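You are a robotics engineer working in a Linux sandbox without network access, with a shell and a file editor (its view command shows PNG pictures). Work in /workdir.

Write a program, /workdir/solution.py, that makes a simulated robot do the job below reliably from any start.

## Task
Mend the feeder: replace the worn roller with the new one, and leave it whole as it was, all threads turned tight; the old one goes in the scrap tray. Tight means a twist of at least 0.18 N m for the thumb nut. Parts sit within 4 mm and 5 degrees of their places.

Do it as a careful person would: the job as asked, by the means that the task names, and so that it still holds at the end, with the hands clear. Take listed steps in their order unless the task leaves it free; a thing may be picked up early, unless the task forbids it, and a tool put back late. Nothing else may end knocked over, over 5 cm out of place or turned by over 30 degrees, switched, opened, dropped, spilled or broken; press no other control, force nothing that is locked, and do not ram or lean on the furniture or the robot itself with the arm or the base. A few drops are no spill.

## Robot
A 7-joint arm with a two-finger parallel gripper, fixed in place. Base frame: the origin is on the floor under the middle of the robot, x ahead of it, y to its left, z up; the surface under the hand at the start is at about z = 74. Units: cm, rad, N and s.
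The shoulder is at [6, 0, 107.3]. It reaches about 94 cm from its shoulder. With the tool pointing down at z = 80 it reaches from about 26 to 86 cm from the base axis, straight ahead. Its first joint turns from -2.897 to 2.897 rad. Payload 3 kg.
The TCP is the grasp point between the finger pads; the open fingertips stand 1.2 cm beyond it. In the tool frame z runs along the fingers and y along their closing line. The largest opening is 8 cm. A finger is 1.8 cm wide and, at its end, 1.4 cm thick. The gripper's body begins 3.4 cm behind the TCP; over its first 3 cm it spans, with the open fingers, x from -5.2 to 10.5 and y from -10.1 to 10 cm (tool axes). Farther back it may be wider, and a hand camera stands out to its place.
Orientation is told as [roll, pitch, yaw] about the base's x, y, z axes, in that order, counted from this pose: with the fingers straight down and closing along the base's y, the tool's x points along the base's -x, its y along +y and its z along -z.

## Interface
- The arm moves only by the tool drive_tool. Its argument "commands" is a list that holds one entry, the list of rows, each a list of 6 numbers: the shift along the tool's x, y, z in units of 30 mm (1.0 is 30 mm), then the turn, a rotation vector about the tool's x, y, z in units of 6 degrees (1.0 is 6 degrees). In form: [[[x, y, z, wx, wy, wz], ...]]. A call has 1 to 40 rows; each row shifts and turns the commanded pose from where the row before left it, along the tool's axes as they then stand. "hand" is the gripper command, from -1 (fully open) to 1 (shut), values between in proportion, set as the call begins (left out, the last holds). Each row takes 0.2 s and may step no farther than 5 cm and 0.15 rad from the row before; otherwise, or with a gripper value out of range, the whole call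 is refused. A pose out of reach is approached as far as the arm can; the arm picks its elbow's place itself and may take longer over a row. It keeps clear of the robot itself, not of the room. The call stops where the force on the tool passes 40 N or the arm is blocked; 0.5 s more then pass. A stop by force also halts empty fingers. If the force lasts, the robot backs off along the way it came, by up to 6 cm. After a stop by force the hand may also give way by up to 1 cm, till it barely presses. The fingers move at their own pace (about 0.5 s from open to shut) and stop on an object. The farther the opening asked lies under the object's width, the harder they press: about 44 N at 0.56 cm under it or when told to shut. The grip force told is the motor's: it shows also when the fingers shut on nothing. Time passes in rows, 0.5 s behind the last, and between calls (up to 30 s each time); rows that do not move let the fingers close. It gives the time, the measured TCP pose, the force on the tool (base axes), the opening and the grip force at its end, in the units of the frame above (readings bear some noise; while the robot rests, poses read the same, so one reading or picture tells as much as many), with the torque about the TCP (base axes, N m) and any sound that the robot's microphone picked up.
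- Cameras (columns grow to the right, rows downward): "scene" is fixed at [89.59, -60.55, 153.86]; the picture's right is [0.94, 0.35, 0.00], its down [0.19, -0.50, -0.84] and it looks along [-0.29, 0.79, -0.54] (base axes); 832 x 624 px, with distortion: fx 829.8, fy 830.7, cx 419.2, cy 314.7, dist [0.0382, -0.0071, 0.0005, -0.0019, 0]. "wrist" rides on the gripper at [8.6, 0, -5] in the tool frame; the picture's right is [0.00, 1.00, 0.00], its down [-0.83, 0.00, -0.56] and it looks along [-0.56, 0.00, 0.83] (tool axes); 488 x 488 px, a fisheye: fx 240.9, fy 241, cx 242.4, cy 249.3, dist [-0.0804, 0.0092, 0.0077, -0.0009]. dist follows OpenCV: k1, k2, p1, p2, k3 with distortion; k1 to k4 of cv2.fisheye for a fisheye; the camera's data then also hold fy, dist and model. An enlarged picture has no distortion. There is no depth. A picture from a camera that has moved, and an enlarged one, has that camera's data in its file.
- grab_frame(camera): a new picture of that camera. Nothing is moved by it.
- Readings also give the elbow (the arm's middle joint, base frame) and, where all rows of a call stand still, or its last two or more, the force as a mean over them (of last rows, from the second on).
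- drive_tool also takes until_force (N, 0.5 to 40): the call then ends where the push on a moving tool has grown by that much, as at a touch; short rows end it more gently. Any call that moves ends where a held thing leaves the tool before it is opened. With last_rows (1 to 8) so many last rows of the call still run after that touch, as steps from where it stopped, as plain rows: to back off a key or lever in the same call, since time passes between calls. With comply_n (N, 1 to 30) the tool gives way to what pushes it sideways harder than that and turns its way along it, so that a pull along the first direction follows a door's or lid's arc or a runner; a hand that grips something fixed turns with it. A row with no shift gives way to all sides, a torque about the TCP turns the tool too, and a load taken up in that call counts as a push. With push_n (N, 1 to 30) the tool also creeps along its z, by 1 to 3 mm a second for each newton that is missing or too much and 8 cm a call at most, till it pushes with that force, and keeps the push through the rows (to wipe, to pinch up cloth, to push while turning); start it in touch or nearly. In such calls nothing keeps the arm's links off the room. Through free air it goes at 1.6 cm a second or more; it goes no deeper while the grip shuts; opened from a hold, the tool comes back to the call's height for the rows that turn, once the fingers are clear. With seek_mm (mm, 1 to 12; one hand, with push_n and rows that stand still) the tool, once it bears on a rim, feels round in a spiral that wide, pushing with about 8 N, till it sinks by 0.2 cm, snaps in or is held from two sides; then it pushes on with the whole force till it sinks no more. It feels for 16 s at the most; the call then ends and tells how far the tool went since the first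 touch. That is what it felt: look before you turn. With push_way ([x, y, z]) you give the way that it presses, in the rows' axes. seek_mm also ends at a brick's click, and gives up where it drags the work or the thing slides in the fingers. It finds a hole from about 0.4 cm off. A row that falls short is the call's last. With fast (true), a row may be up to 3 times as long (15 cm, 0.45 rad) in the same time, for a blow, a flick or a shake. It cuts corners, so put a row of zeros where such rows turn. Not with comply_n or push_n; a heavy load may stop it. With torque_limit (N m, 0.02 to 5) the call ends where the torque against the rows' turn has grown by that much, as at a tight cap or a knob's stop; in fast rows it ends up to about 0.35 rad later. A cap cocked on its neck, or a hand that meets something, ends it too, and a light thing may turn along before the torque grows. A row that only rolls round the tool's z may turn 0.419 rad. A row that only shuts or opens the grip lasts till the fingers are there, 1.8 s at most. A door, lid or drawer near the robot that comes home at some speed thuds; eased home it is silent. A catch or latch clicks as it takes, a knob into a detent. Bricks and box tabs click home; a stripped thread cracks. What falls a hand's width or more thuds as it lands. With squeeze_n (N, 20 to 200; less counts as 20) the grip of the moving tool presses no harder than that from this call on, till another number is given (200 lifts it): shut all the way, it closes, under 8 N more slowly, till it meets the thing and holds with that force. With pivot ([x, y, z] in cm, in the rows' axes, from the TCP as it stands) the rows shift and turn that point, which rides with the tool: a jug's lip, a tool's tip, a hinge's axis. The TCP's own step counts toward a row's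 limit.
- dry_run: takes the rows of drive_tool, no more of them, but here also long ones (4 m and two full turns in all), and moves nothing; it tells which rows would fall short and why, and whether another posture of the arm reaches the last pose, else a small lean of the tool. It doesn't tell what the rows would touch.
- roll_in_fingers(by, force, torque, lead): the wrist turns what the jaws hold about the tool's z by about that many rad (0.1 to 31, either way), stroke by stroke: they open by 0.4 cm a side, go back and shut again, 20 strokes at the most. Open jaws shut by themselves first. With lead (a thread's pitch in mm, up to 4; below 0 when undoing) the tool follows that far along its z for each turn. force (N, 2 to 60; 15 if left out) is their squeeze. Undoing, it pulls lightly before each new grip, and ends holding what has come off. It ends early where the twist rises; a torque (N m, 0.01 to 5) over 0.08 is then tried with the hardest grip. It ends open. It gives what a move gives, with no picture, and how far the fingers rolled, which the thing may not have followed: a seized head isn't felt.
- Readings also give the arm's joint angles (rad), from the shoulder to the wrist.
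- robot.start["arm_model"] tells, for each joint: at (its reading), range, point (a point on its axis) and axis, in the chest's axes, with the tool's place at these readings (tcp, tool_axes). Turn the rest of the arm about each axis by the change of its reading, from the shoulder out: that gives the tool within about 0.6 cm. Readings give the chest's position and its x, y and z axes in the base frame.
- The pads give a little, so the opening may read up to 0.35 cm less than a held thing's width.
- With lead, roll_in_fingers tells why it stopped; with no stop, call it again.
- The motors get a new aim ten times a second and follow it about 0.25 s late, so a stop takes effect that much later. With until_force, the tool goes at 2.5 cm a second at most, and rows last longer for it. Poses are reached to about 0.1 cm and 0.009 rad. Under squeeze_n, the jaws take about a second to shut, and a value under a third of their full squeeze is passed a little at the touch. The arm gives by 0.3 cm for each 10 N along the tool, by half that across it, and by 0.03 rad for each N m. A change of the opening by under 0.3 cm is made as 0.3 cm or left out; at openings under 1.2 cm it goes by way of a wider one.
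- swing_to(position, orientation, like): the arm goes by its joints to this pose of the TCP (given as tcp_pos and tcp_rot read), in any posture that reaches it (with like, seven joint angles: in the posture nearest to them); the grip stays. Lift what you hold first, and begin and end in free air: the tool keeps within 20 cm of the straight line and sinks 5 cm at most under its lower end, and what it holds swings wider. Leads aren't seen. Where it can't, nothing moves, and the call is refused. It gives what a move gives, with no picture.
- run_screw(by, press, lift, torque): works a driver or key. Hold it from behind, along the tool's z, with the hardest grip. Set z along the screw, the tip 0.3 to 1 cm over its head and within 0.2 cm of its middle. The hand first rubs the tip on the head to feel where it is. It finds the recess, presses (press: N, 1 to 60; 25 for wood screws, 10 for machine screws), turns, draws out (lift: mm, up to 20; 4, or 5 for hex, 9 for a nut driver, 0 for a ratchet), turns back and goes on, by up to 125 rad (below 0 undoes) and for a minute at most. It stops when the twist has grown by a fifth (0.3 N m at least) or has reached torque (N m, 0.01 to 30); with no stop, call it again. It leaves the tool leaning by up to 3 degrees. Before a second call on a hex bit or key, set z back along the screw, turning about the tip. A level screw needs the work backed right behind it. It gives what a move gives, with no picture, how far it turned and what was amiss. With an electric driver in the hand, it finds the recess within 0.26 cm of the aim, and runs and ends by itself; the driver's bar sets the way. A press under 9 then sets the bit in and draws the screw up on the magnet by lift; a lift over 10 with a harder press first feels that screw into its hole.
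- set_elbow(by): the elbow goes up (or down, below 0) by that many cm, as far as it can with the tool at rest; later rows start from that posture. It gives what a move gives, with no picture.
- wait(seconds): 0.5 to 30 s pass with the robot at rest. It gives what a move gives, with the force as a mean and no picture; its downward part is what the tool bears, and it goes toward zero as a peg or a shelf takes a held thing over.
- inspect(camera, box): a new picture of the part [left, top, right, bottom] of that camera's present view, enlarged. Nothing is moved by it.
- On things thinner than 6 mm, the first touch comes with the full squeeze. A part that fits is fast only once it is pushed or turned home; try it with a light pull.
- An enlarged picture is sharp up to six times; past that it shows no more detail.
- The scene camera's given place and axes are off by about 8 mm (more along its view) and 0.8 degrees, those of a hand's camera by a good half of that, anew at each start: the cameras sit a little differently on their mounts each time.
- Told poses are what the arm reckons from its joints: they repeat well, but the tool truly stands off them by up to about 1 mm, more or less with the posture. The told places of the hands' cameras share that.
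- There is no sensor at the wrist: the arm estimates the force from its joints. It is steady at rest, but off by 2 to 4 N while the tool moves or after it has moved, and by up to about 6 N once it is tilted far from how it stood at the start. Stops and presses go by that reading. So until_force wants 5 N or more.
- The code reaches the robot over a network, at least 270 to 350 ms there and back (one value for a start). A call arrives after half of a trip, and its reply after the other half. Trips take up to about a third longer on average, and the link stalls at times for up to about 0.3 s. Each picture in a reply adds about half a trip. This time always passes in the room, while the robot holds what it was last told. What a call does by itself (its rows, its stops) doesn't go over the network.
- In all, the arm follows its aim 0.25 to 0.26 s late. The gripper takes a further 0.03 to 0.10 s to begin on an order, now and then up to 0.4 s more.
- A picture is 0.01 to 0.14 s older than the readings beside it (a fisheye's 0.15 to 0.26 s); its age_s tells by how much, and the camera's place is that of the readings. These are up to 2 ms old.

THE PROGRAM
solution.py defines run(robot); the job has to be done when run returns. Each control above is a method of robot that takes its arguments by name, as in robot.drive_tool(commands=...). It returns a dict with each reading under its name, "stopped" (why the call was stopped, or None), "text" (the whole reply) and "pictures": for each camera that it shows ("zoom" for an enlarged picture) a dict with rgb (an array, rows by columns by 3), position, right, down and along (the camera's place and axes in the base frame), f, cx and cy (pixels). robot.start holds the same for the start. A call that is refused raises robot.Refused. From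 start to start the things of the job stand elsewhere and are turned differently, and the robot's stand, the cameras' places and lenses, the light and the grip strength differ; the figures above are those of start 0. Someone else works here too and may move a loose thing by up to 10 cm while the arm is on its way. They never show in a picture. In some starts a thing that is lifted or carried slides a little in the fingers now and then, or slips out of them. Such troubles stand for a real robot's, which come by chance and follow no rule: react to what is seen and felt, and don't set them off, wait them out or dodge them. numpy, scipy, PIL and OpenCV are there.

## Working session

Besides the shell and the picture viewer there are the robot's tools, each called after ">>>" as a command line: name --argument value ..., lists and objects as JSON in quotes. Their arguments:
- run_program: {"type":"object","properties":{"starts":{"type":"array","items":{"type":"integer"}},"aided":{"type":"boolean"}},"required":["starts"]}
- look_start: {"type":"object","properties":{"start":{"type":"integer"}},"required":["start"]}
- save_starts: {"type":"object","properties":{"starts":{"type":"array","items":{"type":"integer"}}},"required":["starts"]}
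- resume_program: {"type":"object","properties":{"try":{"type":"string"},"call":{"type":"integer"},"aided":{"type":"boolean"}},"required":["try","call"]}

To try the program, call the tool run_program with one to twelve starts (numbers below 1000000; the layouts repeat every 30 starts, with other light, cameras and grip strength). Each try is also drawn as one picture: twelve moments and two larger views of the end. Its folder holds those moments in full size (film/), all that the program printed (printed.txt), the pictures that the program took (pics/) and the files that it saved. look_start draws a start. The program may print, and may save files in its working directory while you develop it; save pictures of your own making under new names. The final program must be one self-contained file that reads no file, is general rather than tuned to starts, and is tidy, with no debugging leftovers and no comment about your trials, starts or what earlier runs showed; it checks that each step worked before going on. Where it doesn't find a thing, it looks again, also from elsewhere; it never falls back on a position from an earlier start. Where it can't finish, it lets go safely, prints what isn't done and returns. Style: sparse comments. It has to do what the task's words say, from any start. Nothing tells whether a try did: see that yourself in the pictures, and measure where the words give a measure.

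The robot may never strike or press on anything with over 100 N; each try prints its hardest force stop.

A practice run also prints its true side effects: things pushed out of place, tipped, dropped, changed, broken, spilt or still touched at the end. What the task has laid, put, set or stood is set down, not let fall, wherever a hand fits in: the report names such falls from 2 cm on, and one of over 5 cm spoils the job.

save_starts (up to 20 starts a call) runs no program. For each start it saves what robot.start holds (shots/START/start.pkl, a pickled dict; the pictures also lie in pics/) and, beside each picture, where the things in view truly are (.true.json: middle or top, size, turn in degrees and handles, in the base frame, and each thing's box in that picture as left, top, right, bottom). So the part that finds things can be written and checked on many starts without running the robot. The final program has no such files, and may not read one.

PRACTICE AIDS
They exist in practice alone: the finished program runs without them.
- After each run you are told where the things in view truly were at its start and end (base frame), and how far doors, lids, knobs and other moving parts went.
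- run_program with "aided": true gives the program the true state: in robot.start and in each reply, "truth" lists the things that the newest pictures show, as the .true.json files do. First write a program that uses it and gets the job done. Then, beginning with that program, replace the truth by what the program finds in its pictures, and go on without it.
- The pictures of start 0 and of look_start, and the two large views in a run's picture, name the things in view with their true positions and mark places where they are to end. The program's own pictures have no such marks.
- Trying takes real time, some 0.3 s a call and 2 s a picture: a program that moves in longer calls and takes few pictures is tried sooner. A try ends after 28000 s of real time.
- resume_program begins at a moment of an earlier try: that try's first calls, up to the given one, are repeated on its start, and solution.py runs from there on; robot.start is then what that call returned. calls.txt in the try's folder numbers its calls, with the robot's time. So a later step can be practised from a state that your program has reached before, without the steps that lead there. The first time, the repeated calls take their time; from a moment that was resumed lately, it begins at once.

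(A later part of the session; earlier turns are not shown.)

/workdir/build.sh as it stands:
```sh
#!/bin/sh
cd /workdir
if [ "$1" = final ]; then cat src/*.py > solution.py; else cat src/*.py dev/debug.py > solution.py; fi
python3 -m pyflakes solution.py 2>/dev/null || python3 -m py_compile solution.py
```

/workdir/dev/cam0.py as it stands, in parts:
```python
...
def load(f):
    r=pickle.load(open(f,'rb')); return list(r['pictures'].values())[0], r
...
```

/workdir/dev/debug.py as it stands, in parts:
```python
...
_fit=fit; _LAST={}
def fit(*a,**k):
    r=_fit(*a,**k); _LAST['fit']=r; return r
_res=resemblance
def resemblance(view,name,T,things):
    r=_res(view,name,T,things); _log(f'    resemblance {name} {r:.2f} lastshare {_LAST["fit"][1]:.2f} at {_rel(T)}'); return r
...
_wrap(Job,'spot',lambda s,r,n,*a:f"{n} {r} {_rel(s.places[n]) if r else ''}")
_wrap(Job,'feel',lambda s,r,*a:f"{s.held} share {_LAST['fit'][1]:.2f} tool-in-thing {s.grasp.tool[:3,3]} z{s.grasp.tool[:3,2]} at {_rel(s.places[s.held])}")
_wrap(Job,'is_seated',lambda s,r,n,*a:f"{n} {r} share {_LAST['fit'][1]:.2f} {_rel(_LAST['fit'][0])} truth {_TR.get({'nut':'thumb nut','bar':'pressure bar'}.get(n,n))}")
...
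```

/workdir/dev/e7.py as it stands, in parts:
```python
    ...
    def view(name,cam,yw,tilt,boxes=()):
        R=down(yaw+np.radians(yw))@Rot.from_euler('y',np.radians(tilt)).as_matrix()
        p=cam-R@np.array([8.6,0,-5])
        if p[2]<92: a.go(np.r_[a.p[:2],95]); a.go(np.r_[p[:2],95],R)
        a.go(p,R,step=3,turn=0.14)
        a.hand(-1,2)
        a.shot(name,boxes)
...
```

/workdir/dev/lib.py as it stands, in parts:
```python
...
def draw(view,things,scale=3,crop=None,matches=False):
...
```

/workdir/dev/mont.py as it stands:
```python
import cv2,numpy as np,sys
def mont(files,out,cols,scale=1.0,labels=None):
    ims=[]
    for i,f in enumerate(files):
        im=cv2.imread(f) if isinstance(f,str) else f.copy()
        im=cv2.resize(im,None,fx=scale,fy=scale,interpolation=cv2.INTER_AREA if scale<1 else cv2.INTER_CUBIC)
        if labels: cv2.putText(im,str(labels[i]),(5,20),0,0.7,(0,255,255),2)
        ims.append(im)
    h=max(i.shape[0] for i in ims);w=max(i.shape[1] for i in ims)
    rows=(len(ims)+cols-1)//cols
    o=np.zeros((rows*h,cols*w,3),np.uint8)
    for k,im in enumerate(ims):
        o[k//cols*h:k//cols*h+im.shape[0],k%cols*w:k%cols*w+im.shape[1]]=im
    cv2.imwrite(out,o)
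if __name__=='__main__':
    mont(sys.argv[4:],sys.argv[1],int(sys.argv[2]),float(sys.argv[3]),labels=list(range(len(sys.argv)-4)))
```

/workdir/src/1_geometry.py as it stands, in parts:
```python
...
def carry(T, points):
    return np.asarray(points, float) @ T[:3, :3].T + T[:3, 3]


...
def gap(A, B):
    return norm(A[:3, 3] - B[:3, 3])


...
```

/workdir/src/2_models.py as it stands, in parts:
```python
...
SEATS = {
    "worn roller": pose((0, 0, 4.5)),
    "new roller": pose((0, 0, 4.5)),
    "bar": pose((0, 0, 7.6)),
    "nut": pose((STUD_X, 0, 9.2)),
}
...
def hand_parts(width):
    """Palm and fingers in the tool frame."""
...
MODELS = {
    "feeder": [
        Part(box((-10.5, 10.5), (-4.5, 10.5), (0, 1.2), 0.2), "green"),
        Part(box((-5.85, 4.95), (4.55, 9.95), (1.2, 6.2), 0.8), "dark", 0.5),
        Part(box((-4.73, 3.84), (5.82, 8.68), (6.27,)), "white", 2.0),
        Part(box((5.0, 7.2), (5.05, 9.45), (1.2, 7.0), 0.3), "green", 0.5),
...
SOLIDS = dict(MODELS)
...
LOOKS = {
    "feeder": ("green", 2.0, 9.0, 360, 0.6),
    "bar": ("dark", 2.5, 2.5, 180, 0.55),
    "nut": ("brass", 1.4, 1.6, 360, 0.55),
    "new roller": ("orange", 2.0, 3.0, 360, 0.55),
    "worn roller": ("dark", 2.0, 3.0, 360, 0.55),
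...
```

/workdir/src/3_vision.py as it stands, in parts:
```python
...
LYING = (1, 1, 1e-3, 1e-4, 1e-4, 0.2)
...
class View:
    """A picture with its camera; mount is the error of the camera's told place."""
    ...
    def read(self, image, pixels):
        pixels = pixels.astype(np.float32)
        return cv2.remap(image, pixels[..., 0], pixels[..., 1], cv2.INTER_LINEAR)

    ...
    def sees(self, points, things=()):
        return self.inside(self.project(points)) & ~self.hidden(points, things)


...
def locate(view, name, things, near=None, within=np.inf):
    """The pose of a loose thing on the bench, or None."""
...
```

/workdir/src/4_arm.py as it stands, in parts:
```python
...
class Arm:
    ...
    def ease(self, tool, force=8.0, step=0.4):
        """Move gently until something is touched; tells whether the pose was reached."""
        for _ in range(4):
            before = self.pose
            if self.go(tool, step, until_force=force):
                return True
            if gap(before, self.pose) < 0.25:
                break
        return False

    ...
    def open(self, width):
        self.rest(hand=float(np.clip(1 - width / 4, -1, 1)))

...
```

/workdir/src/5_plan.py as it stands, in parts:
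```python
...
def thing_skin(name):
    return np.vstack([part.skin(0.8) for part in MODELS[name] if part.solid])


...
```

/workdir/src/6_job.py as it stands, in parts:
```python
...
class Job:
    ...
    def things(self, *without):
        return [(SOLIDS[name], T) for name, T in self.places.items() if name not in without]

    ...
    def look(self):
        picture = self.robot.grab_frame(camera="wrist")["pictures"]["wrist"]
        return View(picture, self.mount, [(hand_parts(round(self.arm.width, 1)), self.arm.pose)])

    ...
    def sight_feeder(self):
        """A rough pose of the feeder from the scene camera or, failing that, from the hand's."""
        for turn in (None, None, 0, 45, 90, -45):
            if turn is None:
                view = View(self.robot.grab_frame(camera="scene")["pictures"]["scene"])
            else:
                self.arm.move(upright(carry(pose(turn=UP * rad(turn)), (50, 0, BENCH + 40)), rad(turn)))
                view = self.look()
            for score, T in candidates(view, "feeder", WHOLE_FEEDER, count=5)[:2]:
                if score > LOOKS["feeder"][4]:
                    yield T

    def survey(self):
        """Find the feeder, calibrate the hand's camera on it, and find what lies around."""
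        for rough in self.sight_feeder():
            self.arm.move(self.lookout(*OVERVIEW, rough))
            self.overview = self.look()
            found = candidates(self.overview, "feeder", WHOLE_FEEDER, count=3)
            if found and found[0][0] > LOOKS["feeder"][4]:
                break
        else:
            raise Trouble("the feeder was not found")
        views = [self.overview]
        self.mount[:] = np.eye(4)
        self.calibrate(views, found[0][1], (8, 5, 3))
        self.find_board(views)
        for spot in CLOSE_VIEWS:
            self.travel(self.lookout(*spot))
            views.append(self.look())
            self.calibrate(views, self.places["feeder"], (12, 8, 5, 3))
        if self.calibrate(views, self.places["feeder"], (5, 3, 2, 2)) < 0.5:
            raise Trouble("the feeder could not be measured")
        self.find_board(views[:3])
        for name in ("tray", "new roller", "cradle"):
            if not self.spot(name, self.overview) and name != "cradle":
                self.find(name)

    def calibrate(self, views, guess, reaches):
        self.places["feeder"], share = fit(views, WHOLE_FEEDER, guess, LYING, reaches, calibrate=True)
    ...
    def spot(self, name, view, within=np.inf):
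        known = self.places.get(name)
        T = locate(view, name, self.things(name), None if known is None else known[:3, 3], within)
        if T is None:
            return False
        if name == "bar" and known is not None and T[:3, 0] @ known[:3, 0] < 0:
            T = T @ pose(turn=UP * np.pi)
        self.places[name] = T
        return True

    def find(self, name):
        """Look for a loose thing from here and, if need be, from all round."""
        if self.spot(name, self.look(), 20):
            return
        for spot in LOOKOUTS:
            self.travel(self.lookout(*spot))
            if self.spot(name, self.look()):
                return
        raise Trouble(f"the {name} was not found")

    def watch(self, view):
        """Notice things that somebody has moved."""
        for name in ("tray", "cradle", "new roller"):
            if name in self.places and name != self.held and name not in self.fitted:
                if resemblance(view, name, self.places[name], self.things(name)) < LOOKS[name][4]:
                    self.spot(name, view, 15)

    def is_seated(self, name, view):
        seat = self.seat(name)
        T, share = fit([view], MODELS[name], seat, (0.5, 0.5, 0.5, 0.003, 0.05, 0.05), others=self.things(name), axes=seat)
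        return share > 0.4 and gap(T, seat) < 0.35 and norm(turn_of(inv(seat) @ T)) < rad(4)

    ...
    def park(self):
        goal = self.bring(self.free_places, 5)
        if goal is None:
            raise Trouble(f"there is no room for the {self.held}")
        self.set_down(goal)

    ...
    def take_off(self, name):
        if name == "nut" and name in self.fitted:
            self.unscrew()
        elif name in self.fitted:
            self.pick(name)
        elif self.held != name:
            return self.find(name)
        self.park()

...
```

```bash
cd /workdir && cut -c1-210 runs/018_start15/log.txt
```

```text
survey
  #1 pic scene
  #2 t4.9 drive 12 {} -> [ 65.43  -0.66 111.01] lean 0 w -0.78 F[-1.1, -0.1, -0.7] Mz -0.1 w8.01 g0.1  []
  #3 pic wrist
calibrate share 0.73 F [71.79 -4.74 74.  ] -89.63 mount [ 0.08  0.35 -0.78] [-0.4  -0.14 -0.12]
  #4 t8.3 drive 5 {} -> [-0.03  1.07 20.01] lean 0 w -0.71 F[0.2, 0.9, -0.5] Mz -0.08 w8.01 g0.1  []
  #5 pic wrist
calibrate share 0.77 F [71.84 -4.82 74.  ] -89.62 mount [ 0.02  0.54 -0.79] [-0.23 -0.16  0.03]
  #6 t11.9 drive 10 {} -> [-8.04  0.04 18.95] lean 0 w -1.79 F[-1.2, -0.3, 0.6] Mz -0.09 w8.01 g0.1  []
  #7 pic wrist
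calibrate share 0.75 F [71.5  -5.09 74.  ] -90.02 mount [-0.26  0.22 -0.99] [-0.32 -0.23  0.36]
  #8 t18.1 drive 22 {} -> [-0.01 -0.04 17.02] lean 0 w 0.86 F[-0.8, 1.7, -0.2] Mz 0.0 w8.01 g0.1  []
  #9 pic wrist
calibrate share 0.79 F [71.53 -5.04 74.  ] -90.32 mount [-0.16  0.22 -0.98] [-0.38 -0.36  0.47]
  #10 t21.8 drive 9 {} -> [ 8.78  0.02 13.91] lean 0 w 1.75 F[-0.6, 1.2, -2.6] Mz -0.04 w8.01 g0.1  []
  #11 pic wrist
calibrate share 0.79 F [71.53 -5.03 74.  ] -89.98 mount [-0.18  0.24 -0.98] [-0.31 -0.26  0.1 ]
  #12 t28.8 drive 25 {} -> [ 8.78 -0.07 13.93] lean 0 w -1.38 F[0.7, -1.0, -0.8] Mz 0.03 w8.01 g0.0  []
  #13 pic wrist
calibrate share 0.78 F [71.53 -5.02 74.  ] -90.04 mount [-0.17  0.25 -0.97] [-0.3  -0.27  0.21]
  #14 t33.7 drive 13 {} -> [ 8.8  -0.08 13.11] lean 0 w 0.19 F[-0.8, -0.7, -3.1] Mz 0.0 w8.01 g0.1  []
  #15 pic wrist
calibrate share 0.78 F [71.54 -5.02 74.  ] -90.11 mount [-0.18  0.24 -0.96] [-0.35 -0.27  0.31]
calibrate share 0.79 F [71.54 -5.02 74.  ] -90.11 mount [-0.19  0.24 -0.96] [-0.34 -0.27  0.32]
    resemblance tray 1.01 lastshare 0.92 at [26.3   5.84 -0.  ] x[-0.94 -0.33  0.  ] z[ 0. -0.  1.]
spot tray True [26.3   5.84 -0.  ] x[-0.94 -0.33  0.  ] z[ 0. -0.  1.]
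    resemblance new roller 0.89 lastshare 0.80 at [-13.31 -12.98   2.  ] x[-0.55  0.83  0.  ] z[ 0. -0.  1.]
    resemblance new roller 0.38 lastshare 0.06 at [-70.24  -1.2    2.01] x[-0.91 -0.4   0.  ] z[ 0. -0.  1.]
    resemblance new roller 0.35 lastshare 0.24 at [-62.14   7.73   2.01] x[-0.92  0.4   0.  ] z[ 0. -0.  1.]
spot new roller True [-13.31 -12.98   2.  ] x[-0.55  0.83  0.  ] z[ 0. -0.  1.]
    resemblance cradle 0.99 lastshare 0.80 at [-26.01   1.39   0.  ] x[-0.91  0.41  0.  ] z[ 0. -0.  1.]
    resemblance cradle 0.80 lastshare 0.54 at [-67.52  -3.32   0.01] x[-1.   -0.06  0.  ] z[ 0. -0.  1.]
    resemblance cradle 0.68 lastshare 0.32 at [-65.84  20.04   0.01] x[-0.85  0.53  0.  ] z[ 0. -0.  1.]
spot cradle True [-26.01   1.39   0.  ] x[-0.91  0.41  0.  ] z[ 0. -0.  1.]
take_off nut
unscrew
  #16 t39.8 drive 4 {'hand': -0.19999999999999996} -> [ 8.78 -0.07 13.1 ] lean 0 w 0.19 F[-1.1, -0.5, -2.7] Mz 0.02 w4.8 g0.1  []
  #17 t40.9 drive 1 {} -> [ 8.87 -0.03 12.96] lean 0 w 0.19 F[-1.1, -0.4, -2.6] Mz 0.06 w4.8 g0.0  []
  #18 t43.5 drive 9 {'until_force': 8.0} -> [ 8.85 -0.01  9.75] lean 0 w 0.19 F[-2.9, 2.3, -0.2] Mz 0.11 w4.8 g0.1  []
  #19 t106.7 roll_  {'by': -12.566370614359172, 'lead': -1.25, 'force': 40, 'torque': 1.0} -> [ 8.86 -0.02  9.98] lean 0 w 0.20 F[-1.2, -0.9, -0.5] Mz -0.07 w4.77 g0.0  ['fingers rolled: -12.566']
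  #20 t107.7 drive 1 {} -> [ 8.86 -0.02  9.97] lean 0 w 0.20 F[-1.2, -0.9, -0.7] Mz -0.06 w4.77 g0.1  []
  #21 t172.2 roll_  {'by': -12.566370614359172, 'lead': -1.25, 'force': 40, 'torque': 1.0} -> [ 8.9  -0.06 10.21] lean 1 w 0.20 F[1.3, -0.3, -2.6] Mz 0.03 w4.77 g0.1  ['fingers rolled: -12.566']
  #22 t173.2 drive 1 {} -> [ 8.82  0.03 10.21] lean 0 w 0.20 F[1.0, -1.6, -2.1] Mz 0.0 w4.77 g0.1  []
  #23 t238.2 roll_  {'by': -12.566370614359172, 'lead': -1.25, 'force': 40, 'torque': 1.0} -> [ 8.83 -0.06 10.53] lean 1 w 0.20 F[-1.2, -0.4, 0.6] Mz -0.07 w4.77 g0.1  ['fingers rolled: -12.566']
  #24 t239.2 drive 1 {} -> [ 8.88 -0.03 10.38] lean 0 w 0.20 F[-0.4, -0.9, -0.2] Mz -0.01 w4.77 g0.1  []
  #25 t247.7 roll_  {'by': -12.566370614359172, 'lead': -1.25, 'force': 40, 'torque': 1.0} -> [ 8.92 -0.09 10.93] lean 0 w 3.00 F[-0.5, 0.7, -2.4] Mz -0.26 w3.06 g33.1 it has come off its thread and is still he
lift nut
  #26 t250.8 drive 11 {'until_force': 18} -> [ 8.94 -0.07 15.91] lean 0 w 3.00 F[-1.5, -0.4, -2.4] Mz -0.18 w3.06 g33.1  []
  #27 pic wrist
feel nut share 0.83 tool-in-thing [-0.08 -0.1   0.49] z[-0. -0. -1.] at [ 8.81 -0.04 15.42] x[-0.44  0.9  -0.  ] z[0. 0. 1.]
park
bring
  #28 t259.3 drive 24 {} -> [  8.92 -12.99   6.39] lean 0 w -0.03 F[-0.1, -0.6, -3.1] Mz -0.06 w3.06 g33.0  []
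  #29 pic wrist
feel nut share 0.86 tool-in-thing [0.14 0.04 0.49] z[ 0.01 -0.   -1.  ] at [  8.81 -12.88   5.9 ] x[ 0.5  -0.86 -0.01] z[ 0.   -0.01  1.  ]
    resemblance tray 0.97 lastshare 0.86 at [26.3   5.84 -0.  ] x[-0.94 -0.33  0.  ] z[ 0. -0.  1.]
    resemblance cradle 0.00 lastshare 0.86 at [-26.01   1.39   0.  ] x[-0.91  0.41  0.  ] z[ 0. -0.  1.]
    resemblance cradle 0.00 lastshare 0.50 at [-20.56  -2.36   0.47] x[ 0.21  0.98 -0.05] z[-0.05  0.06  1.  ]
spot cradle False 
    resemblance new roller 0.86 lastshare 0.50 at [-13.31 -12.98   2.  ] x[-0.55  0.83  0.  ] z[ 0. -0.  1.]
set_down
  #30 t263.7 drive 2 {} -> [  9.08 -13.13   3.32] lean 0 w -0.03 F[0.6, -0.5, -0.3] Mz 0.11 w3.06 g33.0  []
  #31 t266.2 drive 10 {'until_force': 7} -> [  9.12 -13.11   1.35] lean 0 w -0.03 F[-3.1, 0.3, -1.0] Mz 0.08 w3.06 g33.2 stopped in row 8: the force on the tool changed by as much as was asked; the commanded po
  #32 t267.7 drive 4 {'until_force': 7} -> [  9.12 -13.11   1.35] lean 0 w -0.03 F[-2.5, 0.3, -1.3] Mz 0.09 w3.06 g33.2 stopped in row 3: the force on the tool changed by as much as was asked; the commanded pos
let_go
  #33 t269.3 drive 4 {'hand': 0.050000000000000044} -> [  9.12 -13.11   1.35] lean 0 w -0.03 F[-2.1, 0.1, -1.6] Mz 0.09 w3.78 g0.0  []
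  #34 t272.1 drive 10 {'until_force': 12} -> [  9.12 -13.06   6.32] lean 0 w -0.03 F[-0.9, 1.0, 0.9] Mz -0.1 w3.78 g0.1  []
take_off bar
pick bar
plan bar cost 0.0 at [0.  0.  1.9] x [1. 0. 0.] open 4.2 tool [0.  0.  9.5] lean 0 w 0.85 0.0s
  #35 t273.3 drive 1 {} -> [  9.12 -13.04  10.07] lean 1 w -0.03 F[-1.3, 1.0, -2.0] Mz -0.14 w3.78 g0.1  []
  #36 t275.9 drive 9 {} -> [-0.06  0.02 14.47] lean 0 w 0.86 F[-1.3, -0.2, -1.1] Mz 0.0 w3.78 g0.1  []
  #37 t277.5 drive 4 {'hand': -0.050000000000000044} -> [-0.02  0.05 14.41] lean 0 w 0.86 F[-0.8, -0.1, -1.0] Mz 0.0 w4.17 g0.1  []
  #38 t279.1 drive 4 {'hand': -0.050000000000000044} -> [-0.02  0.05 14.42] lean 0 w 0.86 F[-0.7, -0.2, -1.0] Mz 0.0 w4.17 g0.1  []
  #39 t280.3 drive 1 {} -> [-0.   -0.02 14.48] lean 0 w 0.85 F[1.9, 1.0, -2.1] Mz -0.08 w4.17 g0.0  []
  #40 t283.7 drive 13 {'until_force': 8.0} -> [-0.   -0.04  9.47] lean 0 w 0.85 F[-2.5, -0.5, 1.0] Mz 0.14 w4.17 g0.1  []
  #41 t285.5 drive 4 {'hand': 1.0, 'squeeze_n': 200} -> [-0.01 -0.02  9.56] lean 0 w 0.86 F[-4.0, -1.7, 1.5] Mz 0.1 w1.77 g33.0  []
lift bar
  #42 t288.6 drive 11 {'until_force': 18} -> [-0.   -0.01 14.54] lean 0 w 0.86 F[-0.2, 0.8, -5.8] Mz -0.09 w1.77 g33.1  []
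  #43 pic wrist
feel bar share 0.74 tool-in-thing [-0.   -0.07  2.01] z[ 0.  0. -1.] at [-0.    0.06 12.53] x[ 1. -0. -0.] z[0. 0. 1.]
park
bring
  #44 t292.2 drive 10 {} -> [  6.04 -23.07   7.67] lean 0 w 1.01 F[-1.2, -0.4, -5.0] Mz 0.0 w1.77 g33.1  []
  #45 pic wrist
feel bar share 0.62 tool-in-thing [-0.02 -0.13  2.07] z[ 0.01  0.   -1.  ] at [  6.05 -22.94   5.59] x[ 1. -0. -0.] z[ 0. -0.  1.]
    resemblance tray 0.00 lastshare 0.62 at [26.3   5.84 -0.  ] x[-0.94 -0.33  0.  ] z[ 0. -0.  1.]
spot tray False 
    resemblance cradle 0.00 lastshare 0.62 at [-26.01   1.39   0.  ] x[-0.91  0.41  0.  ] z[ 0. -0.  1.]
    resemblance cradle 0.99 lastshare 0.95 at [-22.64  -0.5    0.34] x[-0.88  0.47 -0.11] z[-0.11  0.04  0.99]
spot cradle True [-22.64  -0.5    0.34] x[-0.88  0.47 -0.11] z[-0.11  0.04  0.99]
    resemblance new roller 0.00 lastshare 0.95 at [-13.31 -12.98   2.  ] x[-0.55  0.83  0.  ] z[ 0. -0.  1.]
    resemblance new roller 0.90 lastshare 0.70 at [-16.29  -9.39   2.  ] x[-0.72  0.7   0.  ] z[ 0. -0.  1.]
spot new roller True [-16.29  -9.39   2.  ] x[-0.72  0.7   0.  ] z[ 0. -0.  1.]
  #46 t294.7 drive 3 {} -> [  0.02 -23.12   7.75] lean 0 w 0.89 F[-1.0, -1.5, -4.9] Mz 0.0 w1.77 g33.0  []
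  #47 pic wrist
feel bar share 0.59 tool-in-thing [-0.03 -0.09  2.07] z[ 0.01  0.   -1.  ] at [  0.04 -23.02   5.68] x[ 1. -0. -0.] z[ 0. -0.  1.]
    resemblance tray 0.00 lastshare 0.59 at [26.3   5.84 -0.  ] x[-0.94 -0.33  0.  ] z[ 0. -0.  1.]
spot tray False 
    resemblance cradle 0.95 lastshare 0.59 at [-22.64  -0.5    0.34] x[-0.88  0.47 -0.11] z[-0.11  0.04  0.99]
    resemblance new roller 0.48 lastshare 0.59 at [-16.29  -9.39   2.  ] x[-0.72  0.7   0.  ] z[ 0. -0.  1.]
    resemblance new roller 0.60 lastshare 0.73 at [-13.57 -12.82   1.87] x[ 0.56 -0.83  0.01] z[-0.01  0.01  1.  ]
spot new roller True [-13.57 -12.82   1.87] x[ 0.56 -0.83  0.01] z[-0.01  0.01  1.  ]
  #48 t297.2 drive 4 {} -> [  8.98 -23.09   7.77] lean 0 w 1.07 F[-0.4, -0.1, -4.1] Mz -0.09 w1.77 g32.7  []
  #49 pic wrist
feel bar share 0.59 tool-in-thing [-0.05 -0.11  2.06] z[ 0.  0. -1.] at [  9.03 -22.97   5.71] x[1. 0. 0.] z[-0. -0.  1.]
    resemblance tray 0.00 lastshare 0.59 at [26.3   5.84 -0.  ] x[-0.94 -0.33  0.  ] z[ 0. -0.  1.]
spot tray False 
    resemblance cradle 0.00 lastshare 0.59 at [-22.64  -0.5    0.34] x[-0.88  0.47 -0.11] z[-0.11  0.04  0.99]
    resemblance cradle 0.00 lastshare 0.93 at [-23.24   0.73   0.24] x[-0.84  0.54 -0.07] z[-0.08  0.01  1.  ]
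spot cradle False 
    resemblance new roller 0.00 lastshare 0.93 at [-13.57 -12.82   1.87] x[ 0.56 -0.83  0.01] z[-0.01  0.01  1.  ]
    resemblance new roller 0.00 lastshare 0.67 at [-15.07 -10.39   2.01] x[-0.76  0.65 -0.  ] z[-0.  0.  1.]
spot new roller False 
set_down
  #50 t299.6 drive 2 {} -> [  8.98 -23.05   4.77] lean 0 w 1.07 F[0.2, 0.6, -2.0] Mz 0.04 w1.77 g32.8  []
  #51 t302.5 drive 11 {'until_force': 7} -> [  8.99 -23.06   2.71] lean 0 w 1.07 F[-1.1, 0.9, -3.9] Mz 0.03 w1.8 g32.7 stopped in row 10: the force on the tool changed by as much as was asked; the commanded po 
  #52 t303.9 drive 4 {'until_force': 7} -> [  8.98 -23.05   2.71] lean 0 w 1.07 F[-1.6, 0.4, -1.5] Mz -0.05 w1.77 g32.7 stopped in row 3: the force on the tool changed by as much as was asked; the commanded pos
let_go
  #53 t305.7 drive 4 {'hand': 0.375} -> [  8.99 -23.05   2.7 ] lean 0 w 1.07 F[-0.9, 0.0, -0.1] Mz -0.07 w2.49 g0.0  []
  #54 t308.4 drive 10 {'until_force': 12} -> [  9.02 -23.08   7.66] lean 0 w 1.07 F[1.2, -0.7, -2.2] Mz -0.14 w2.49 g0.0  []
scrap
pick worn roller
plan worn roller cost 1.4 at [-0.06  0.    0.6 ] x [0.99 0.   0.1 ] open 4.7 tool [-0.06 -0.07  5.09] lean 9 w 0.85 1.7s
  #55 t312.5 drive 7 {} -> [-0.65 -0.61  9.91] lean 9 w 0.84 F[-0.9, 0.7, -1.1] Mz 0.0 w2.49 g0.1  []
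  #56 t314.3 drive 4 {'hand': -0.17500000000000004} -> [-0.64 -0.65  9.92] lean 9 w 0.84 F[-0.6, 0.2, -1.4] Mz -0.01 w4.68 g0.1  []
  #57 t315.9 drive 4 {'hand': -0.17500000000000004} -> [-0.64 -0.65  9.92] lean 9 w 0.84 F[-0.7, 0.0, -1.6] Mz 0.0 w4.68 g0.0  []
  #58 t317.0 drive 1 {} -> [-0.58 -0.72  9.92] lean 9 w 0.84 F[0.3, 0.0, -1.9] Mz -0.01 w4.68 g0.1  []
  #59 t318.0 drive 1 {} -> [-0.53 -0.68 10.08] lean 9 w 0.84 F[0.9, -0.1, -2.8] Mz -0.04 w4.68 g0.0  []
  #60 t321.4 drive 13 {'until_force': 8.0} -> [-0.01 -0.07  5.02] lean 9 w 0.85 F[-1.3, -1.2, -1.7] Mz 0.11 w4.68 g0.0  []
  #61 t323.4 drive 4 {'hand': 1.0, 'squeeze_n': 200} -> [-0.01 -0.08  5.  ] lean 9 w 0.85 F[0.3, -1.4, -1.8] Mz 0.12 w3.93 g33.0  []
lift worn roller
  #62 t325.8 drive 10 {'until_force': 18} -> [-0.03 -0.01  9.67] lean 9 w 0.85 F[0.7, 0.5, -3.2] Mz -0.09 w0.0 g25.3 stopped in row 10: the held thing left the tool; the commanded pose is now the measured on []
  #63 t326.9 drive 1 {'until_force': 18} -> [-0.03 -0.11  9.95] lean 9 w 0.85 F[1.3, 0.1, -4.2] Mz -0.15 w0.0 g25.5  []
PRINT Trying to lay the worn roller in the scrap tray: the worn roller slipped out of the fingers.
scrap
find worn roller
  #64 pic wrist
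    resemblance worn roller 0.57 lastshare 0.42 at [1.23 0.49 2.  ] x[-1.   -0.07  0.  ] z[ 0. -0.  1.]
    resemblance worn roller 0.60 lastshare 0.06 at [11.59 -1.52  2.  ] x[-0.91  0.41  0.  ] z[ 0. -0.  1.]
    resemblance worn roller 0.59 lastshare 0.07 at [  6.67 -15.21   2.  ] x[ 0.28 -0.96 -0.  ] z[ 0. -0.  1.]
spot worn roller True [1.23 0.49 2.  ] x[-1.   -0.07  0.  ] z[ 0. -0.  1.]
pick worn roller
plan worn roller None 17.7s
PRINT Trying to lay the worn roller in the scrap tray: the hand cannot get at the worn roller.
scrap
find worn roller
  #65 pic wrist
    resemblance worn roller 0.78 lastshare 0.33 at [-0.62  0.88  2.  ] x[ 1.   -0.08 -0.  ] z[ 0. -0.  1.]
    resemblance worn roller 0.61 lastshare 0.03 at [11.52 -1.22  2.  ] x[-0.91  0.41  0.  ] z[ 0. -0.  1.]
    resemblance worn roller 0.59 lastshare 0.09 at [  6.71 -15.29   2.  ] x[ 0.29 -0.96 -0.  ] z[ 0. -0.  1.]
spot worn roller False 
  #66 t351.6 drive 15 {} -> [-4.   -4.96 37.05] lean 0 w -0.77 F[0.7, 1.6, -1.0] Mz 0.01 w0.0 g26.0  []
  #67 pic wrist
    resemblance worn roller 0.78 lastshare 0.30 at [-2.2   0.85  2.  ] x[0.05 1.   0.  ] z[ 0. -0.  1.]
    resemblance worn roller 0.58 lastshare 0.43 at [18.66 31.66  2.  ] x[-1.   -0.09  0.  ] z[ 0. -0.  1.]
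    resemblance worn roller 0.46 lastshare 0.28 at [-60.07  24.63   2.01] x[-0.49 -0.87 -0.  ] z[ 0. -0.  1.]
spot worn roller True [-2.2   0.85  2.  ] x[0.05 1.   0.  ] z[ 0. -0.  1.]
pick worn roller
plan worn roller None 19.3s
PRINT Trying to lay the worn roller in the scrap tray: the hand cannot get at the worn roller.
scrap
find worn roller
  #68 pic wrist
    resemblance worn roller 0.78 lastshare 0.27 at [-2.2   0.91  2.  ] x[0.05 1.   0.  ] z[ 0. -0.  1.]
    resemblance worn roller 0.52 lastshare 0.16 at [12.71  2.03  2.  ] x[-0.94  0.35  0.  ] z[ 0. -0.  1.]
    resemblance worn roller 0.43 lastshare 0.16 at [14.03 -1.09  2.  ] x[-0.9   0.43  0.  ] z[ 0. -0.  1.]
spot worn roller True [-2.2   0.91  2.  ] x[0.05 1.   0.  ] z[ 0. -0.  1.]
pick worn roller
plan worn roller None 18.9s
PRINT Trying to lay the worn roller in the scrap tray: the hand cannot get at the worn roller.
scrap
find worn roller
  #69 pic wrist
    resemblance worn roller 0.74 lastshare 0.30 at [-1.54  0.9   2.  ] x[0.01 1.   0.  ] z[ 0. -0.  1.]
    resemblance worn roller 0.56 lastshare 0.21 at [12.62  0.81  2.  ] x[-0.94  0.34  0.  ] z[ 0. -0.  1.]
    resemblance worn roller 0.52 lastshare 0.18 at [13.94 -1.54  2.  ] x[-0.94  0.35  0.  ] z[ 0. -0.  1.]
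spot worn roller True [-1.54  0.9   2.  ] x[0.01 1.   0.  ] z[ 0. -0.  1.]
pick worn roller
plan worn roller None 18.3s
PRINT Trying to lay the worn roller in the scrap tray: the hand cannot get at the worn roller.
scrap
find worn roller
  #70 pic wrist
    resemblance worn roller 0.78 lastshare 0.29 at [-2.2   0.88  2.  ] x[0.04 1.   0.  ] z[ 0. -0.  1.]
    resemblance worn roller 0.59 lastshare 0.24 at [13.08 -0.16  2.  ] x[-0.99  0.13  0.  ] z[ 0. -0.  1.]
    resemblance worn roller 0.43 lastshare 0.16 at [14.01 -1.13  2.  ] x[-0.9   0.43  0.  ] z[ 0. -0.  1.]
spot worn roller True [-2.2   0.88  2.  ] x[0.04 1.   0.  ] z[ 0. -0.  1.]
pick worn roller
plan worn roller None 17.8s
PRINT Trying to lay the worn roller in the scrap tray: the hand cannot get at the worn roller.
withdraw
  #71 t432.2 drive 1 {} -> [-4.01 -4.98 37.03] lean 0 w -0.77 F[0.2, 0.9, -1.9] Mz 0.04 w0.0 g25.8  []
PRINT Not done: lay the worn roller in the scrap tray; fit the new roller; put the pressure bar back; screw the thumb nut on tight.
```

```bash
cd /workdir && cut -c1-210 runs/018_start0/log.txt | sed -n '/^scrap/,$p' | head -120
```

```text
scrap
pick worn roller
plan worn roller cost 1.4 at [-0.06  0.    0.6 ] x [0.99 0.   0.1 ] open 4.7 tool [-0.06 -0.07  5.09] lean 9 w 0.91 1.8s
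  #53 t366.0 drive 6 {} -> [-0.59 -0.67  9.97] lean 9 w 0.90 F[0.3, -1.3, -1.8] Mz -0.07 w2.48 g0.0  []
  #54 t367.8 drive 4 {'hand': -0.17500000000000004} -> [-0.63 -0.69  9.94] lean 9 w 0.90 F[-0.1, -1.0, -1.3] Mz -0.01 w4.67 g0.1  []
  #55 t369.5 drive 4 {'hand': -0.17500000000000004} -> [-0.62 -0.7   9.94] lean 9 w 0.90 F[-0.3, -0.7, -1.2] Mz -0.02 w4.67 g0.0  []
  #56 t370.6 drive 1 {} -> [-0.62 -0.7   9.94] lean 9 w 0.90 F[-0.4, -0.8, -1.5] Mz -0.02 w4.67 g0.0  []
  #57 t371.6 drive 1 {} -> [-0.58 -0.62 10.03] lean 10 w 0.91 F[-0.3, -1.2, -1.8] Mz -0.04 w4.67 g0.2  []
  #58 t375.1 drive 13 {'until_force': 8.0} -> [-0.06  0.    5.1 ] lean 9 w 0.91 F[0.7, -0.3, -1.3] Mz -0.12 w4.67 g0.0  []
  #59 t377.2 drive 4 {'hand': 1.0, 'squeeze_n': 200} -> [-0.07 -0.01  5.1 ] lean 9 w 0.91 F[0.3, -1.1, -1.2] Mz -0.02 w3.93 g43.7  []
lift worn roller
  #60 t380.3 drive 11 {'until_force': 18} -> [ 0.01  0.03 10.16] lean 9 w 0.91 F[0.3, 0.8, -1.1] Mz -0.11 w3.93 g43.9  []
  #61 pic wrist
feel worn roller share 0.21 tool-in-thing [-0.   -0.02  0.71] z[ 0.13 -0.   -0.99] at [-0.    0.13  9.46] x[ 1.   -0.   -0.02] z[ 0.02 -0.12  0.99]
bring
  #62 t383.8 drive 3 {} -> [ 0.05 -0.03 16.99] lean 9 w 0.91 F[1.2, -0.5, -1.6] Mz -0.34 w3.93 g44.1  []
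  #63 t387.0 drive 11 {} -> [26.01 -6.39 16.85] lean 10 w 0.89 F[1.0, 0.5, -3.0] Mz -0.16 w3.93 g43.8  []
  #64 t388.6 drive 4 {} -> [26.02 -6.38  9.17] lean 10 w 0.89 F[0.6, -0.7, -1.7] Mz 0.0 w3.93 g43.7  []
  #65 pic wrist
feel worn roller share 0.18 tool-in-thing [-0.04 -0.03  0.69] z[ 0.11 -0.   -0.99] at [26.11 -6.29  8.48] x[ 0.93 -0.36  0.01] z[-0.05 -0.11  0.99]
    resemblance tray 1.00 lastshare 0.18 at [26.5  -6.49 -0.  ] x[-0.93  0.36  0.  ] z[ 0. -0.  1.]
    resemblance cradle 0.00 lastshare 0.18 at [-25.86  -0.33   0.  ] x[-0.83  0.56  0.  ] z[ 0. -0.  1.]
spot cradle False 
    resemblance new roller 0.00 lastshare 0.18 at [-18.66 -13.91   2.  ] x[-1.   -0.06  0.  ] z[ 0. -0.  1.]
spot new roller False 
set_down
  #66 t391.9 drive 2 {} -> [25.96 -6.37  5.03] lean 9 w 0.90 F[-0.3, 0.7, -1.9] Mz -0.07 w3.93 g44.0  []
  #67 t394.7 drive 10 {'until_force': 7} -> [25.99 -6.44  3.03] lean 9 w 0.90 F[0.1, -0.3, 0.1] Mz -0.04 w3.93 g44.2 stopped in row 10: the force on the tool changed by as much as was asked; the commanded po []
  #68 t396.3 drive 4 {'until_force': 7} -> [25.99 -6.43  3.02] lean 9 w 0.90 F[-0.2, -0.5, -0.2] Mz -0.24 w3.93 g43.5 stopped in row 4: the force on the tool changed by as much as was asked; the commanded pos [
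let_go
  #69 t398.2 drive 4 {'hand': -0.17500000000000004} -> [25.99 -6.43  3.02] lean 9 w 0.89 F[0.8, -0.6, -0.9] Mz -0.24 w4.73 g0.0  []
  #70 t401.1 drive 10 {'until_force': 12} -> [25.19 -6.88  7.85] lean 10 w 0.87 F[1.8, -1.7, -1.3] Mz -0.01 w4.73 g0.1  []
refit new roller
insert new roller
pick new roller
plan new roller cost 0.6 at [-0.06  0.    0.6 ] x [0.99 0.   0.1 ] open 6.4 tool [-18.6  -13.83   2.59] lean 9 w -2.44 0.6s
  #71 t409.7 drive 35 {} -> [-18.19 -13.04   7.35] lean 9 w -2.44 F[0.3, 0.2, -1.9] Mz -0.17 w4.73 g0.0  []
  #72 t411.6 drive 4 {'hand': -0.6000000000000001} -> [-18.14 -13.03   7.34] lean 9 w -2.44 F[0.1, 0.0, -1.5] Mz -0.19 w6.43 g0.2  []
find new roller
  #73 pic wrist
    resemblance new roller 0.97 lastshare 0.89 at [-18.42 -13.87   2.  ] x[-1.   -0.06  0.  ] z[ 0. -0.  1.]
spot new roller True [-18.42 -13.87   2.  ] x[-1.   -0.06  0.  ] z[ 0. -0.  1.]
plan new roller cost 0.6 at [-0.06  0.    0.6 ] x [0.99 0.   0.1 ] open 6.4 tool [-18.36 -13.79   2.59] lean 9 w -2.43 0.6s
  #74 t414.5 drive 4 {'hand': -0.6000000000000001} -> [-18.14 -13.03   7.34] lean 9 w -2.44 F[0.6, -0.1, -1.5] Mz -0.2 w6.43 g0.1  []
  #75 t415.6 drive 1 {} -> [-17.87 -13.05   7.51] lean 9 w -2.42 F[-0.3, 0.2, -2.6] Mz -0.06 w6.43 g0.0  []
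  #76 t416.7 drive 1 {} -> [-17.87 -13.05   7.51] lean 9 w -2.42 F[0.5, 0.0, -2.1] Mz -0.1 w6.43 g0.1  []
  #77 t417.7 drive 1 {} -> [-17.83 -13.14   7.49] lean 9 w -2.42 F[0.6, 0.2, -1.4] Mz -0.12 w6.43 g0.0  []
  #78 t421.1 drive 13 {'until_force': 8.0} -> [-18.34 -13.78   2.61] lean 9 w -2.43 F[1.3, 0.1, -1.1] Mz -0.06 w6.43 g0.0  []
  #79 t423.0 drive 4 {'hand': 1.0, 'squeeze_n': 200} -> [-18.3  -13.78   2.63] lean 9 w -2.43 F[1.5, -0.9, -0.6] Mz 0.01 w3.93 g44.2  []
lift new roller
  #80 t426.1 drive 11 {'until_force': 18} -> [-18.26 -13.85   7.59] lean 9 w -2.43 F[1.4, 0.2, -2.4] Mz -0.23 w3.93 g43.8  []
  #81 pic wrist
feel new roller share 0.76 tool-in-thing [-0.09  0.01  0.59] z[ 0.09 -0.   -1.  ] at [-18.34 -13.92   7.  ] x[-1.   -0.06  0.01] z[0.   0.12 0.99]
bring
  #82 t428.5 drive 3 {} -> [-18.33 -13.87  13.48] lean 9 w -2.43 F[0.8, 0.3, -3.6] Mz 0.0 w3.93 g44.0  []
  #83 t435.7 drive 32 {} -> [-0.19 -0.03 13.57] lean 9 w 0.90 F[0.3, -0.4, -2.9] Mz -0.09 w3.93 g44.0  []
  #84 t437.1 drive 2 {} -> [-0.1  -0.01 11.07] lean 9 w 0.91 F[0.1, -0.2, -2.2] Mz -0.04 w3.93 g44.1  []
  #85 pic wrist
feel new roller share 0.80 tool-in-thing [-0.33 -0.01  0.66] z[ 0.1 -0.  -1. ] at [ 0.23  0.08 10.42] x[ 1.    0.01 -0.  ] z[ 0.   -0.13  0.99]
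    resemblance tray 0.00 lastshare 0.80 at [26.5  -6.49 -0.  ] x[-0.93  0.36  0.  ] z[ 0. -0.  1.]
spot tray False 
    resemblance cradle 0.81 lastshare 0.80 at [-25.86  -0.33   0.  ] x[-0.83  0.56  0.  ] z[ 0. -0.  1.]
    resemblance cradle 0.55 lastshare 0.27 at [-31.55   3.21  -0.22] x[-0.99  0.1  -0.06] z[-0.06 -0.02  1.  ]
    resemblance cradle 0.00 lastshare 0.28 at [-18.63  -6.21   0.  ] x[-0.65  0.76  0.  ] z[ 0. -0.  1.]
spot cradle False 
  #86 t439.2 drive 1 {} -> [-0.31 -0.06  9.95] lean 9 w 0.91 F[0.8, -0.5, -2.4] Mz -0.11 w3.93 g43.9  []
  #87 t440.2 drive 1 {} -> [-0.3  -0.1   9.91] lean 9 w 0.91 F[0.6, -0.2, -2.4] Mz -0.1 w3.93 g44.5  []
  #88 t441.3 drive 1 {} -> [-0.3  -0.1   9.95] lean 9 w 0.90 F[0.0, -0.2, -2.5] Mz 0.04 w3.93 g43.6  []
  #89 t446.4 drive 21 {'until_force': 10} -> [-0.3  -0.1   5.15] lean 9 w 0.90 F[-1.6, -1.0, 4.1] Mz -0.12 w3.93 g44.2  []
  #90 pic wrist
feel new roller share 0.74 tool-in-thing [-0.36 -0.04  0.61] z[ 0.1 -0.  -1. ] at [0.07 0.02 4.55] x[ 1.   -0.01  0.  ] z[-0.   -0.13  0.99]
let_go
  #91 t449.6 drive 4 {'hand': -0.17500000000000004} -> [-0.29 -0.09  5.14] lean 9 w 0.90 F[0.4, -0.1, -0.1] Mz 0.01 w4.73 g0.1  []
  #92 t452.8 drive 11 {'until_force': 12} -> [-0.82 -0.76  9.95] lean 9 w 0.89 F[0.3, 0.6, -1.6] Mz -0.06 w4.73 g0.0  []
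  #93 pic wrist
is_seated new roller True share 0.87 [0.06 0.02 4.48] x[ 1.   -0.01  0.01] z[-0.01  0.    1.  ] truth None
refit bar
insert bar
pick bar
plan bar cost 0.0 at [0.  0.  1.9] x [1. 0. 0.] open 4.2 tool [  0.  -23.    2.6] lean 0 w 0.97 0.0s
  #94 t455.4 drive 6 {} -> [  0.06 -23.06   7.62] lean 0 w 0.97 F[1.9, -0.3, -1.7] Mz -0.06 w4.73 g0.0  []
  #95 t457.4 drive 4 {'hand': -0.050000000000000044} -> [  0.1  -23.02   7.61] lean 0 w 0.97 F[1.4, -0.6, -2.3] Mz -0.15 w4.22 g0.1  []
find bar
  #96 pic wrist
    resemblance bar 0.88 lastshare 0.47 at [ 4.95 -9.71  1.6 ] x[-1.    0.01  0.  ] z[0.01 1.   0.  ]
    resemblance bar 0.76 lastshare 0.24 at [  1.75 -24.56   1.6 ] x[-1.    0.05  0.  ] z[0.05 1.   0.  ]
    resemblance bar 0.67 lastshare 0.14 at [ 6.55 -7.55  1.6 ] x[ 0.8   0.61 -0.  ] z[-0.61  0.8   0.  ]
spot bar True [ 4.95 -9.71  1.6 ] x[ 1.   -0.01 -0.  ] z[0.01 1.   0.  ]
plan bar None 0.0s
PRINT Trying to put the pressure bar back: the hand cannot get at the bar.
refit bar
insert bar
pick bar
plan bar None 0.0s
PRINT Trying to put the pressure bar back: the hand cannot get at the bar.
refit bar
insert bar
pick bar
plan bar None 0.0s
PRINT Trying to put the pressure bar back: the hand cannot get at the bar.
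refit bar
insert bar
pick bar
plan bar None 0.0s
PRINT Trying to put the pressure bar back: the hand cannot get at the bar.
refit bar
insert bar
pick bar
plan bar None 0.0s
PRINT Trying to put the pressure bar back: the hand cannot get at the bar.
refit bar
insert bar
pick bar
plan bar None 0.0s
PRINT Trying to put the pressure bar back: the hand cannot get at the bar.
withdraw
  #97 t463.3 drive 15 {} -> [-3.97 -4.93 36.91] lean 0 w -0.70 F[-0.4, 0.2, -2.0] Mz -0.27 w4.22 g0.1  []
PRINT Not done: put the pressure bar back; screw the thumb nut on tight.
```

```bash
cd /workdir && cat >> dev/lib.py <<'E'
def ldv(run,n):
    d=pickle.load(open(glob.glob(f'/workdir/runs/{run}/v{n:03d}.pkl')[0],'rb')); p=list(d['pictures'].values())[0]
    v=View(p,d['mount'],[(hand_parts(round(d['width'],1)),d['pose'])]) if 'wrist' in d['pictures'] else View(p)
    v.d=d; v.places=d['places']; v.things=lambda *w:[(SOLIDS[k],T) for k,T in d['places'].items() if k not in w]
    return v
def show(items,cols=3,scale=1.3,over=True,out='/workdir/dev/m.png'):
    ims=[]
    for run,n in items:
        v=ldv(run,n); ims.append(draw(v,[(MODELS[k],T) for k,T in v.places.items()] if over else [],scale))
    mont(ims,out,cols,labels=[f'{r[-9:]} {n}' for r,n in items])
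E
cat > dev/show.py <<'E'
exec(open('/workdir/dev/lib.py').read())
a=sys.argv[1:]; over=True; scale=1.1; items=[]
for x in a:
    if x=='raw': over=False
    elif x.startswith('x'): scale=float(x[1:])
    elif '_' in x: run=x
    else: items.append((run,int(x)))
show(items,cols=max(1,min(len(items),int(1700/(488*scale)))),scale=scale,over=over)
E
python3 dev/show.py 018_start0 61 65 96 018_start15 45 47 64
```

```text
(no output)
```

View /workdir/dev/m.png

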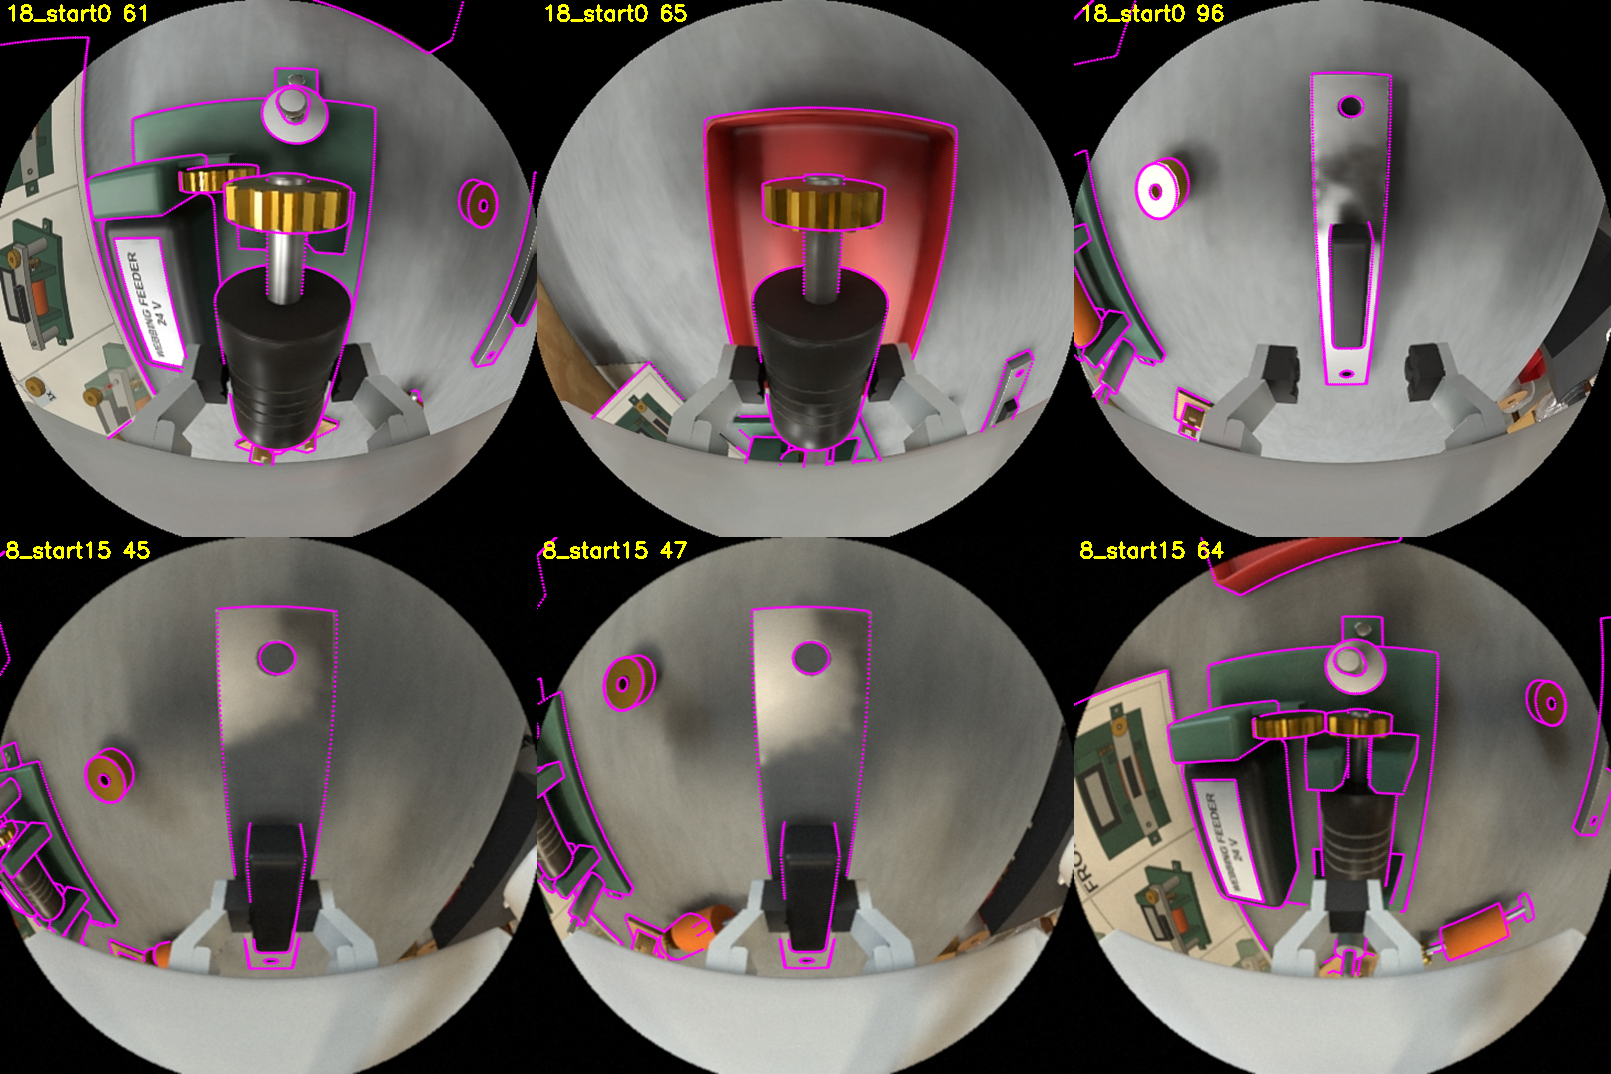

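```bash
cd /workdir && python3 - <<'E'
j=open('src/6_job.py').read()
j=j.replace('''        known = self.places.get(name)
        T = locate(view, name, self.things(name), None if known is None else known[:3, 3], within)
''','''        known = self.places.get(name)
        if known is not None:
            T, share = fit([view], MODELS[name], known, LYING, others=self.things(name))
            if share > 0.5 and resemblance(view, name, T, self.things(name)) > 0.5:
                self.places[name] = T
                return True
        T = locate(view, name, self.things(name), None if known is None else known[:3, 3], within)
''')
j=j.replace('''        if self.spot(name, self.look(), 20):
            return
''','''        view = self.look()
        if self.is_seated(name, view):
            self.places[name] = self.seat(name)
            self.fitted.add(name)
            return
        if self.spot(name, view, 20):
            return
''')
j=j.replace('''        seat = self.seat(name)
        T, share = fit([view], MODELS[name], seat,''','''        if name not in SEATS or gap(self.places.get(name, np.eye(4)), self.seat(name)) > 9:
            return False
        seat = self.seat(name)
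        T, share = fit([view], MODELS[name], seat,''')
j=j.replace('''                if resemblance(view, name, self.places[name], self.things(name)) < LOOKS[name][4]:
''','''                shown = view.sees(carry(self.places[name], thing_skin(name)), self.things(name)).mean()
                if shown > 0.9 and resemblance(view, name, self.places[name], self.things(name)) < 0.5:
''')
j=j.replace('''            return self.find(name)
        self.park()''','''            self.find(name)
            return self.take_off(name) if name in self.fitted else None
        self.park()''')
open('src/6_job.py','w').write(j)
a=open('src/4_arm.py').read()
a=a.replace("if gap(before, self.pose) < 0.25:","if gap(before, self.pose) < 0.25 or self.width < 0.5:")
open('src/4_arm.py','w').write(a)
d=open('dev/debug.py').read()
d=d.replace("r=_fit(*a,**k); _LAST['fit']=r; return r","r=_fit(*a,**k); _LAST['fit']=r; _LAST.setdefault('all',[]).append(round(float(r[1]),2)); return r")
d=d.replace("""f"{s.held} share {_LAST['fit'][1]:.2f} tool""","""f"{s.held} share {_shares()} tool""")
d=d.replace("_res=resemblance","""def _shares():
    a=_LAST['all']; return f"{a[0]} best {max(a)} of {len(a)}"
_feel=Job.feel
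def _f(s,v): _LAST['all']=[]; return _feel(s,v)
Job.feel=_f
_res=resemblance""")
open('dev/debug.py','w').write(d)
E
./build.sh
```

```text
(no output)
```

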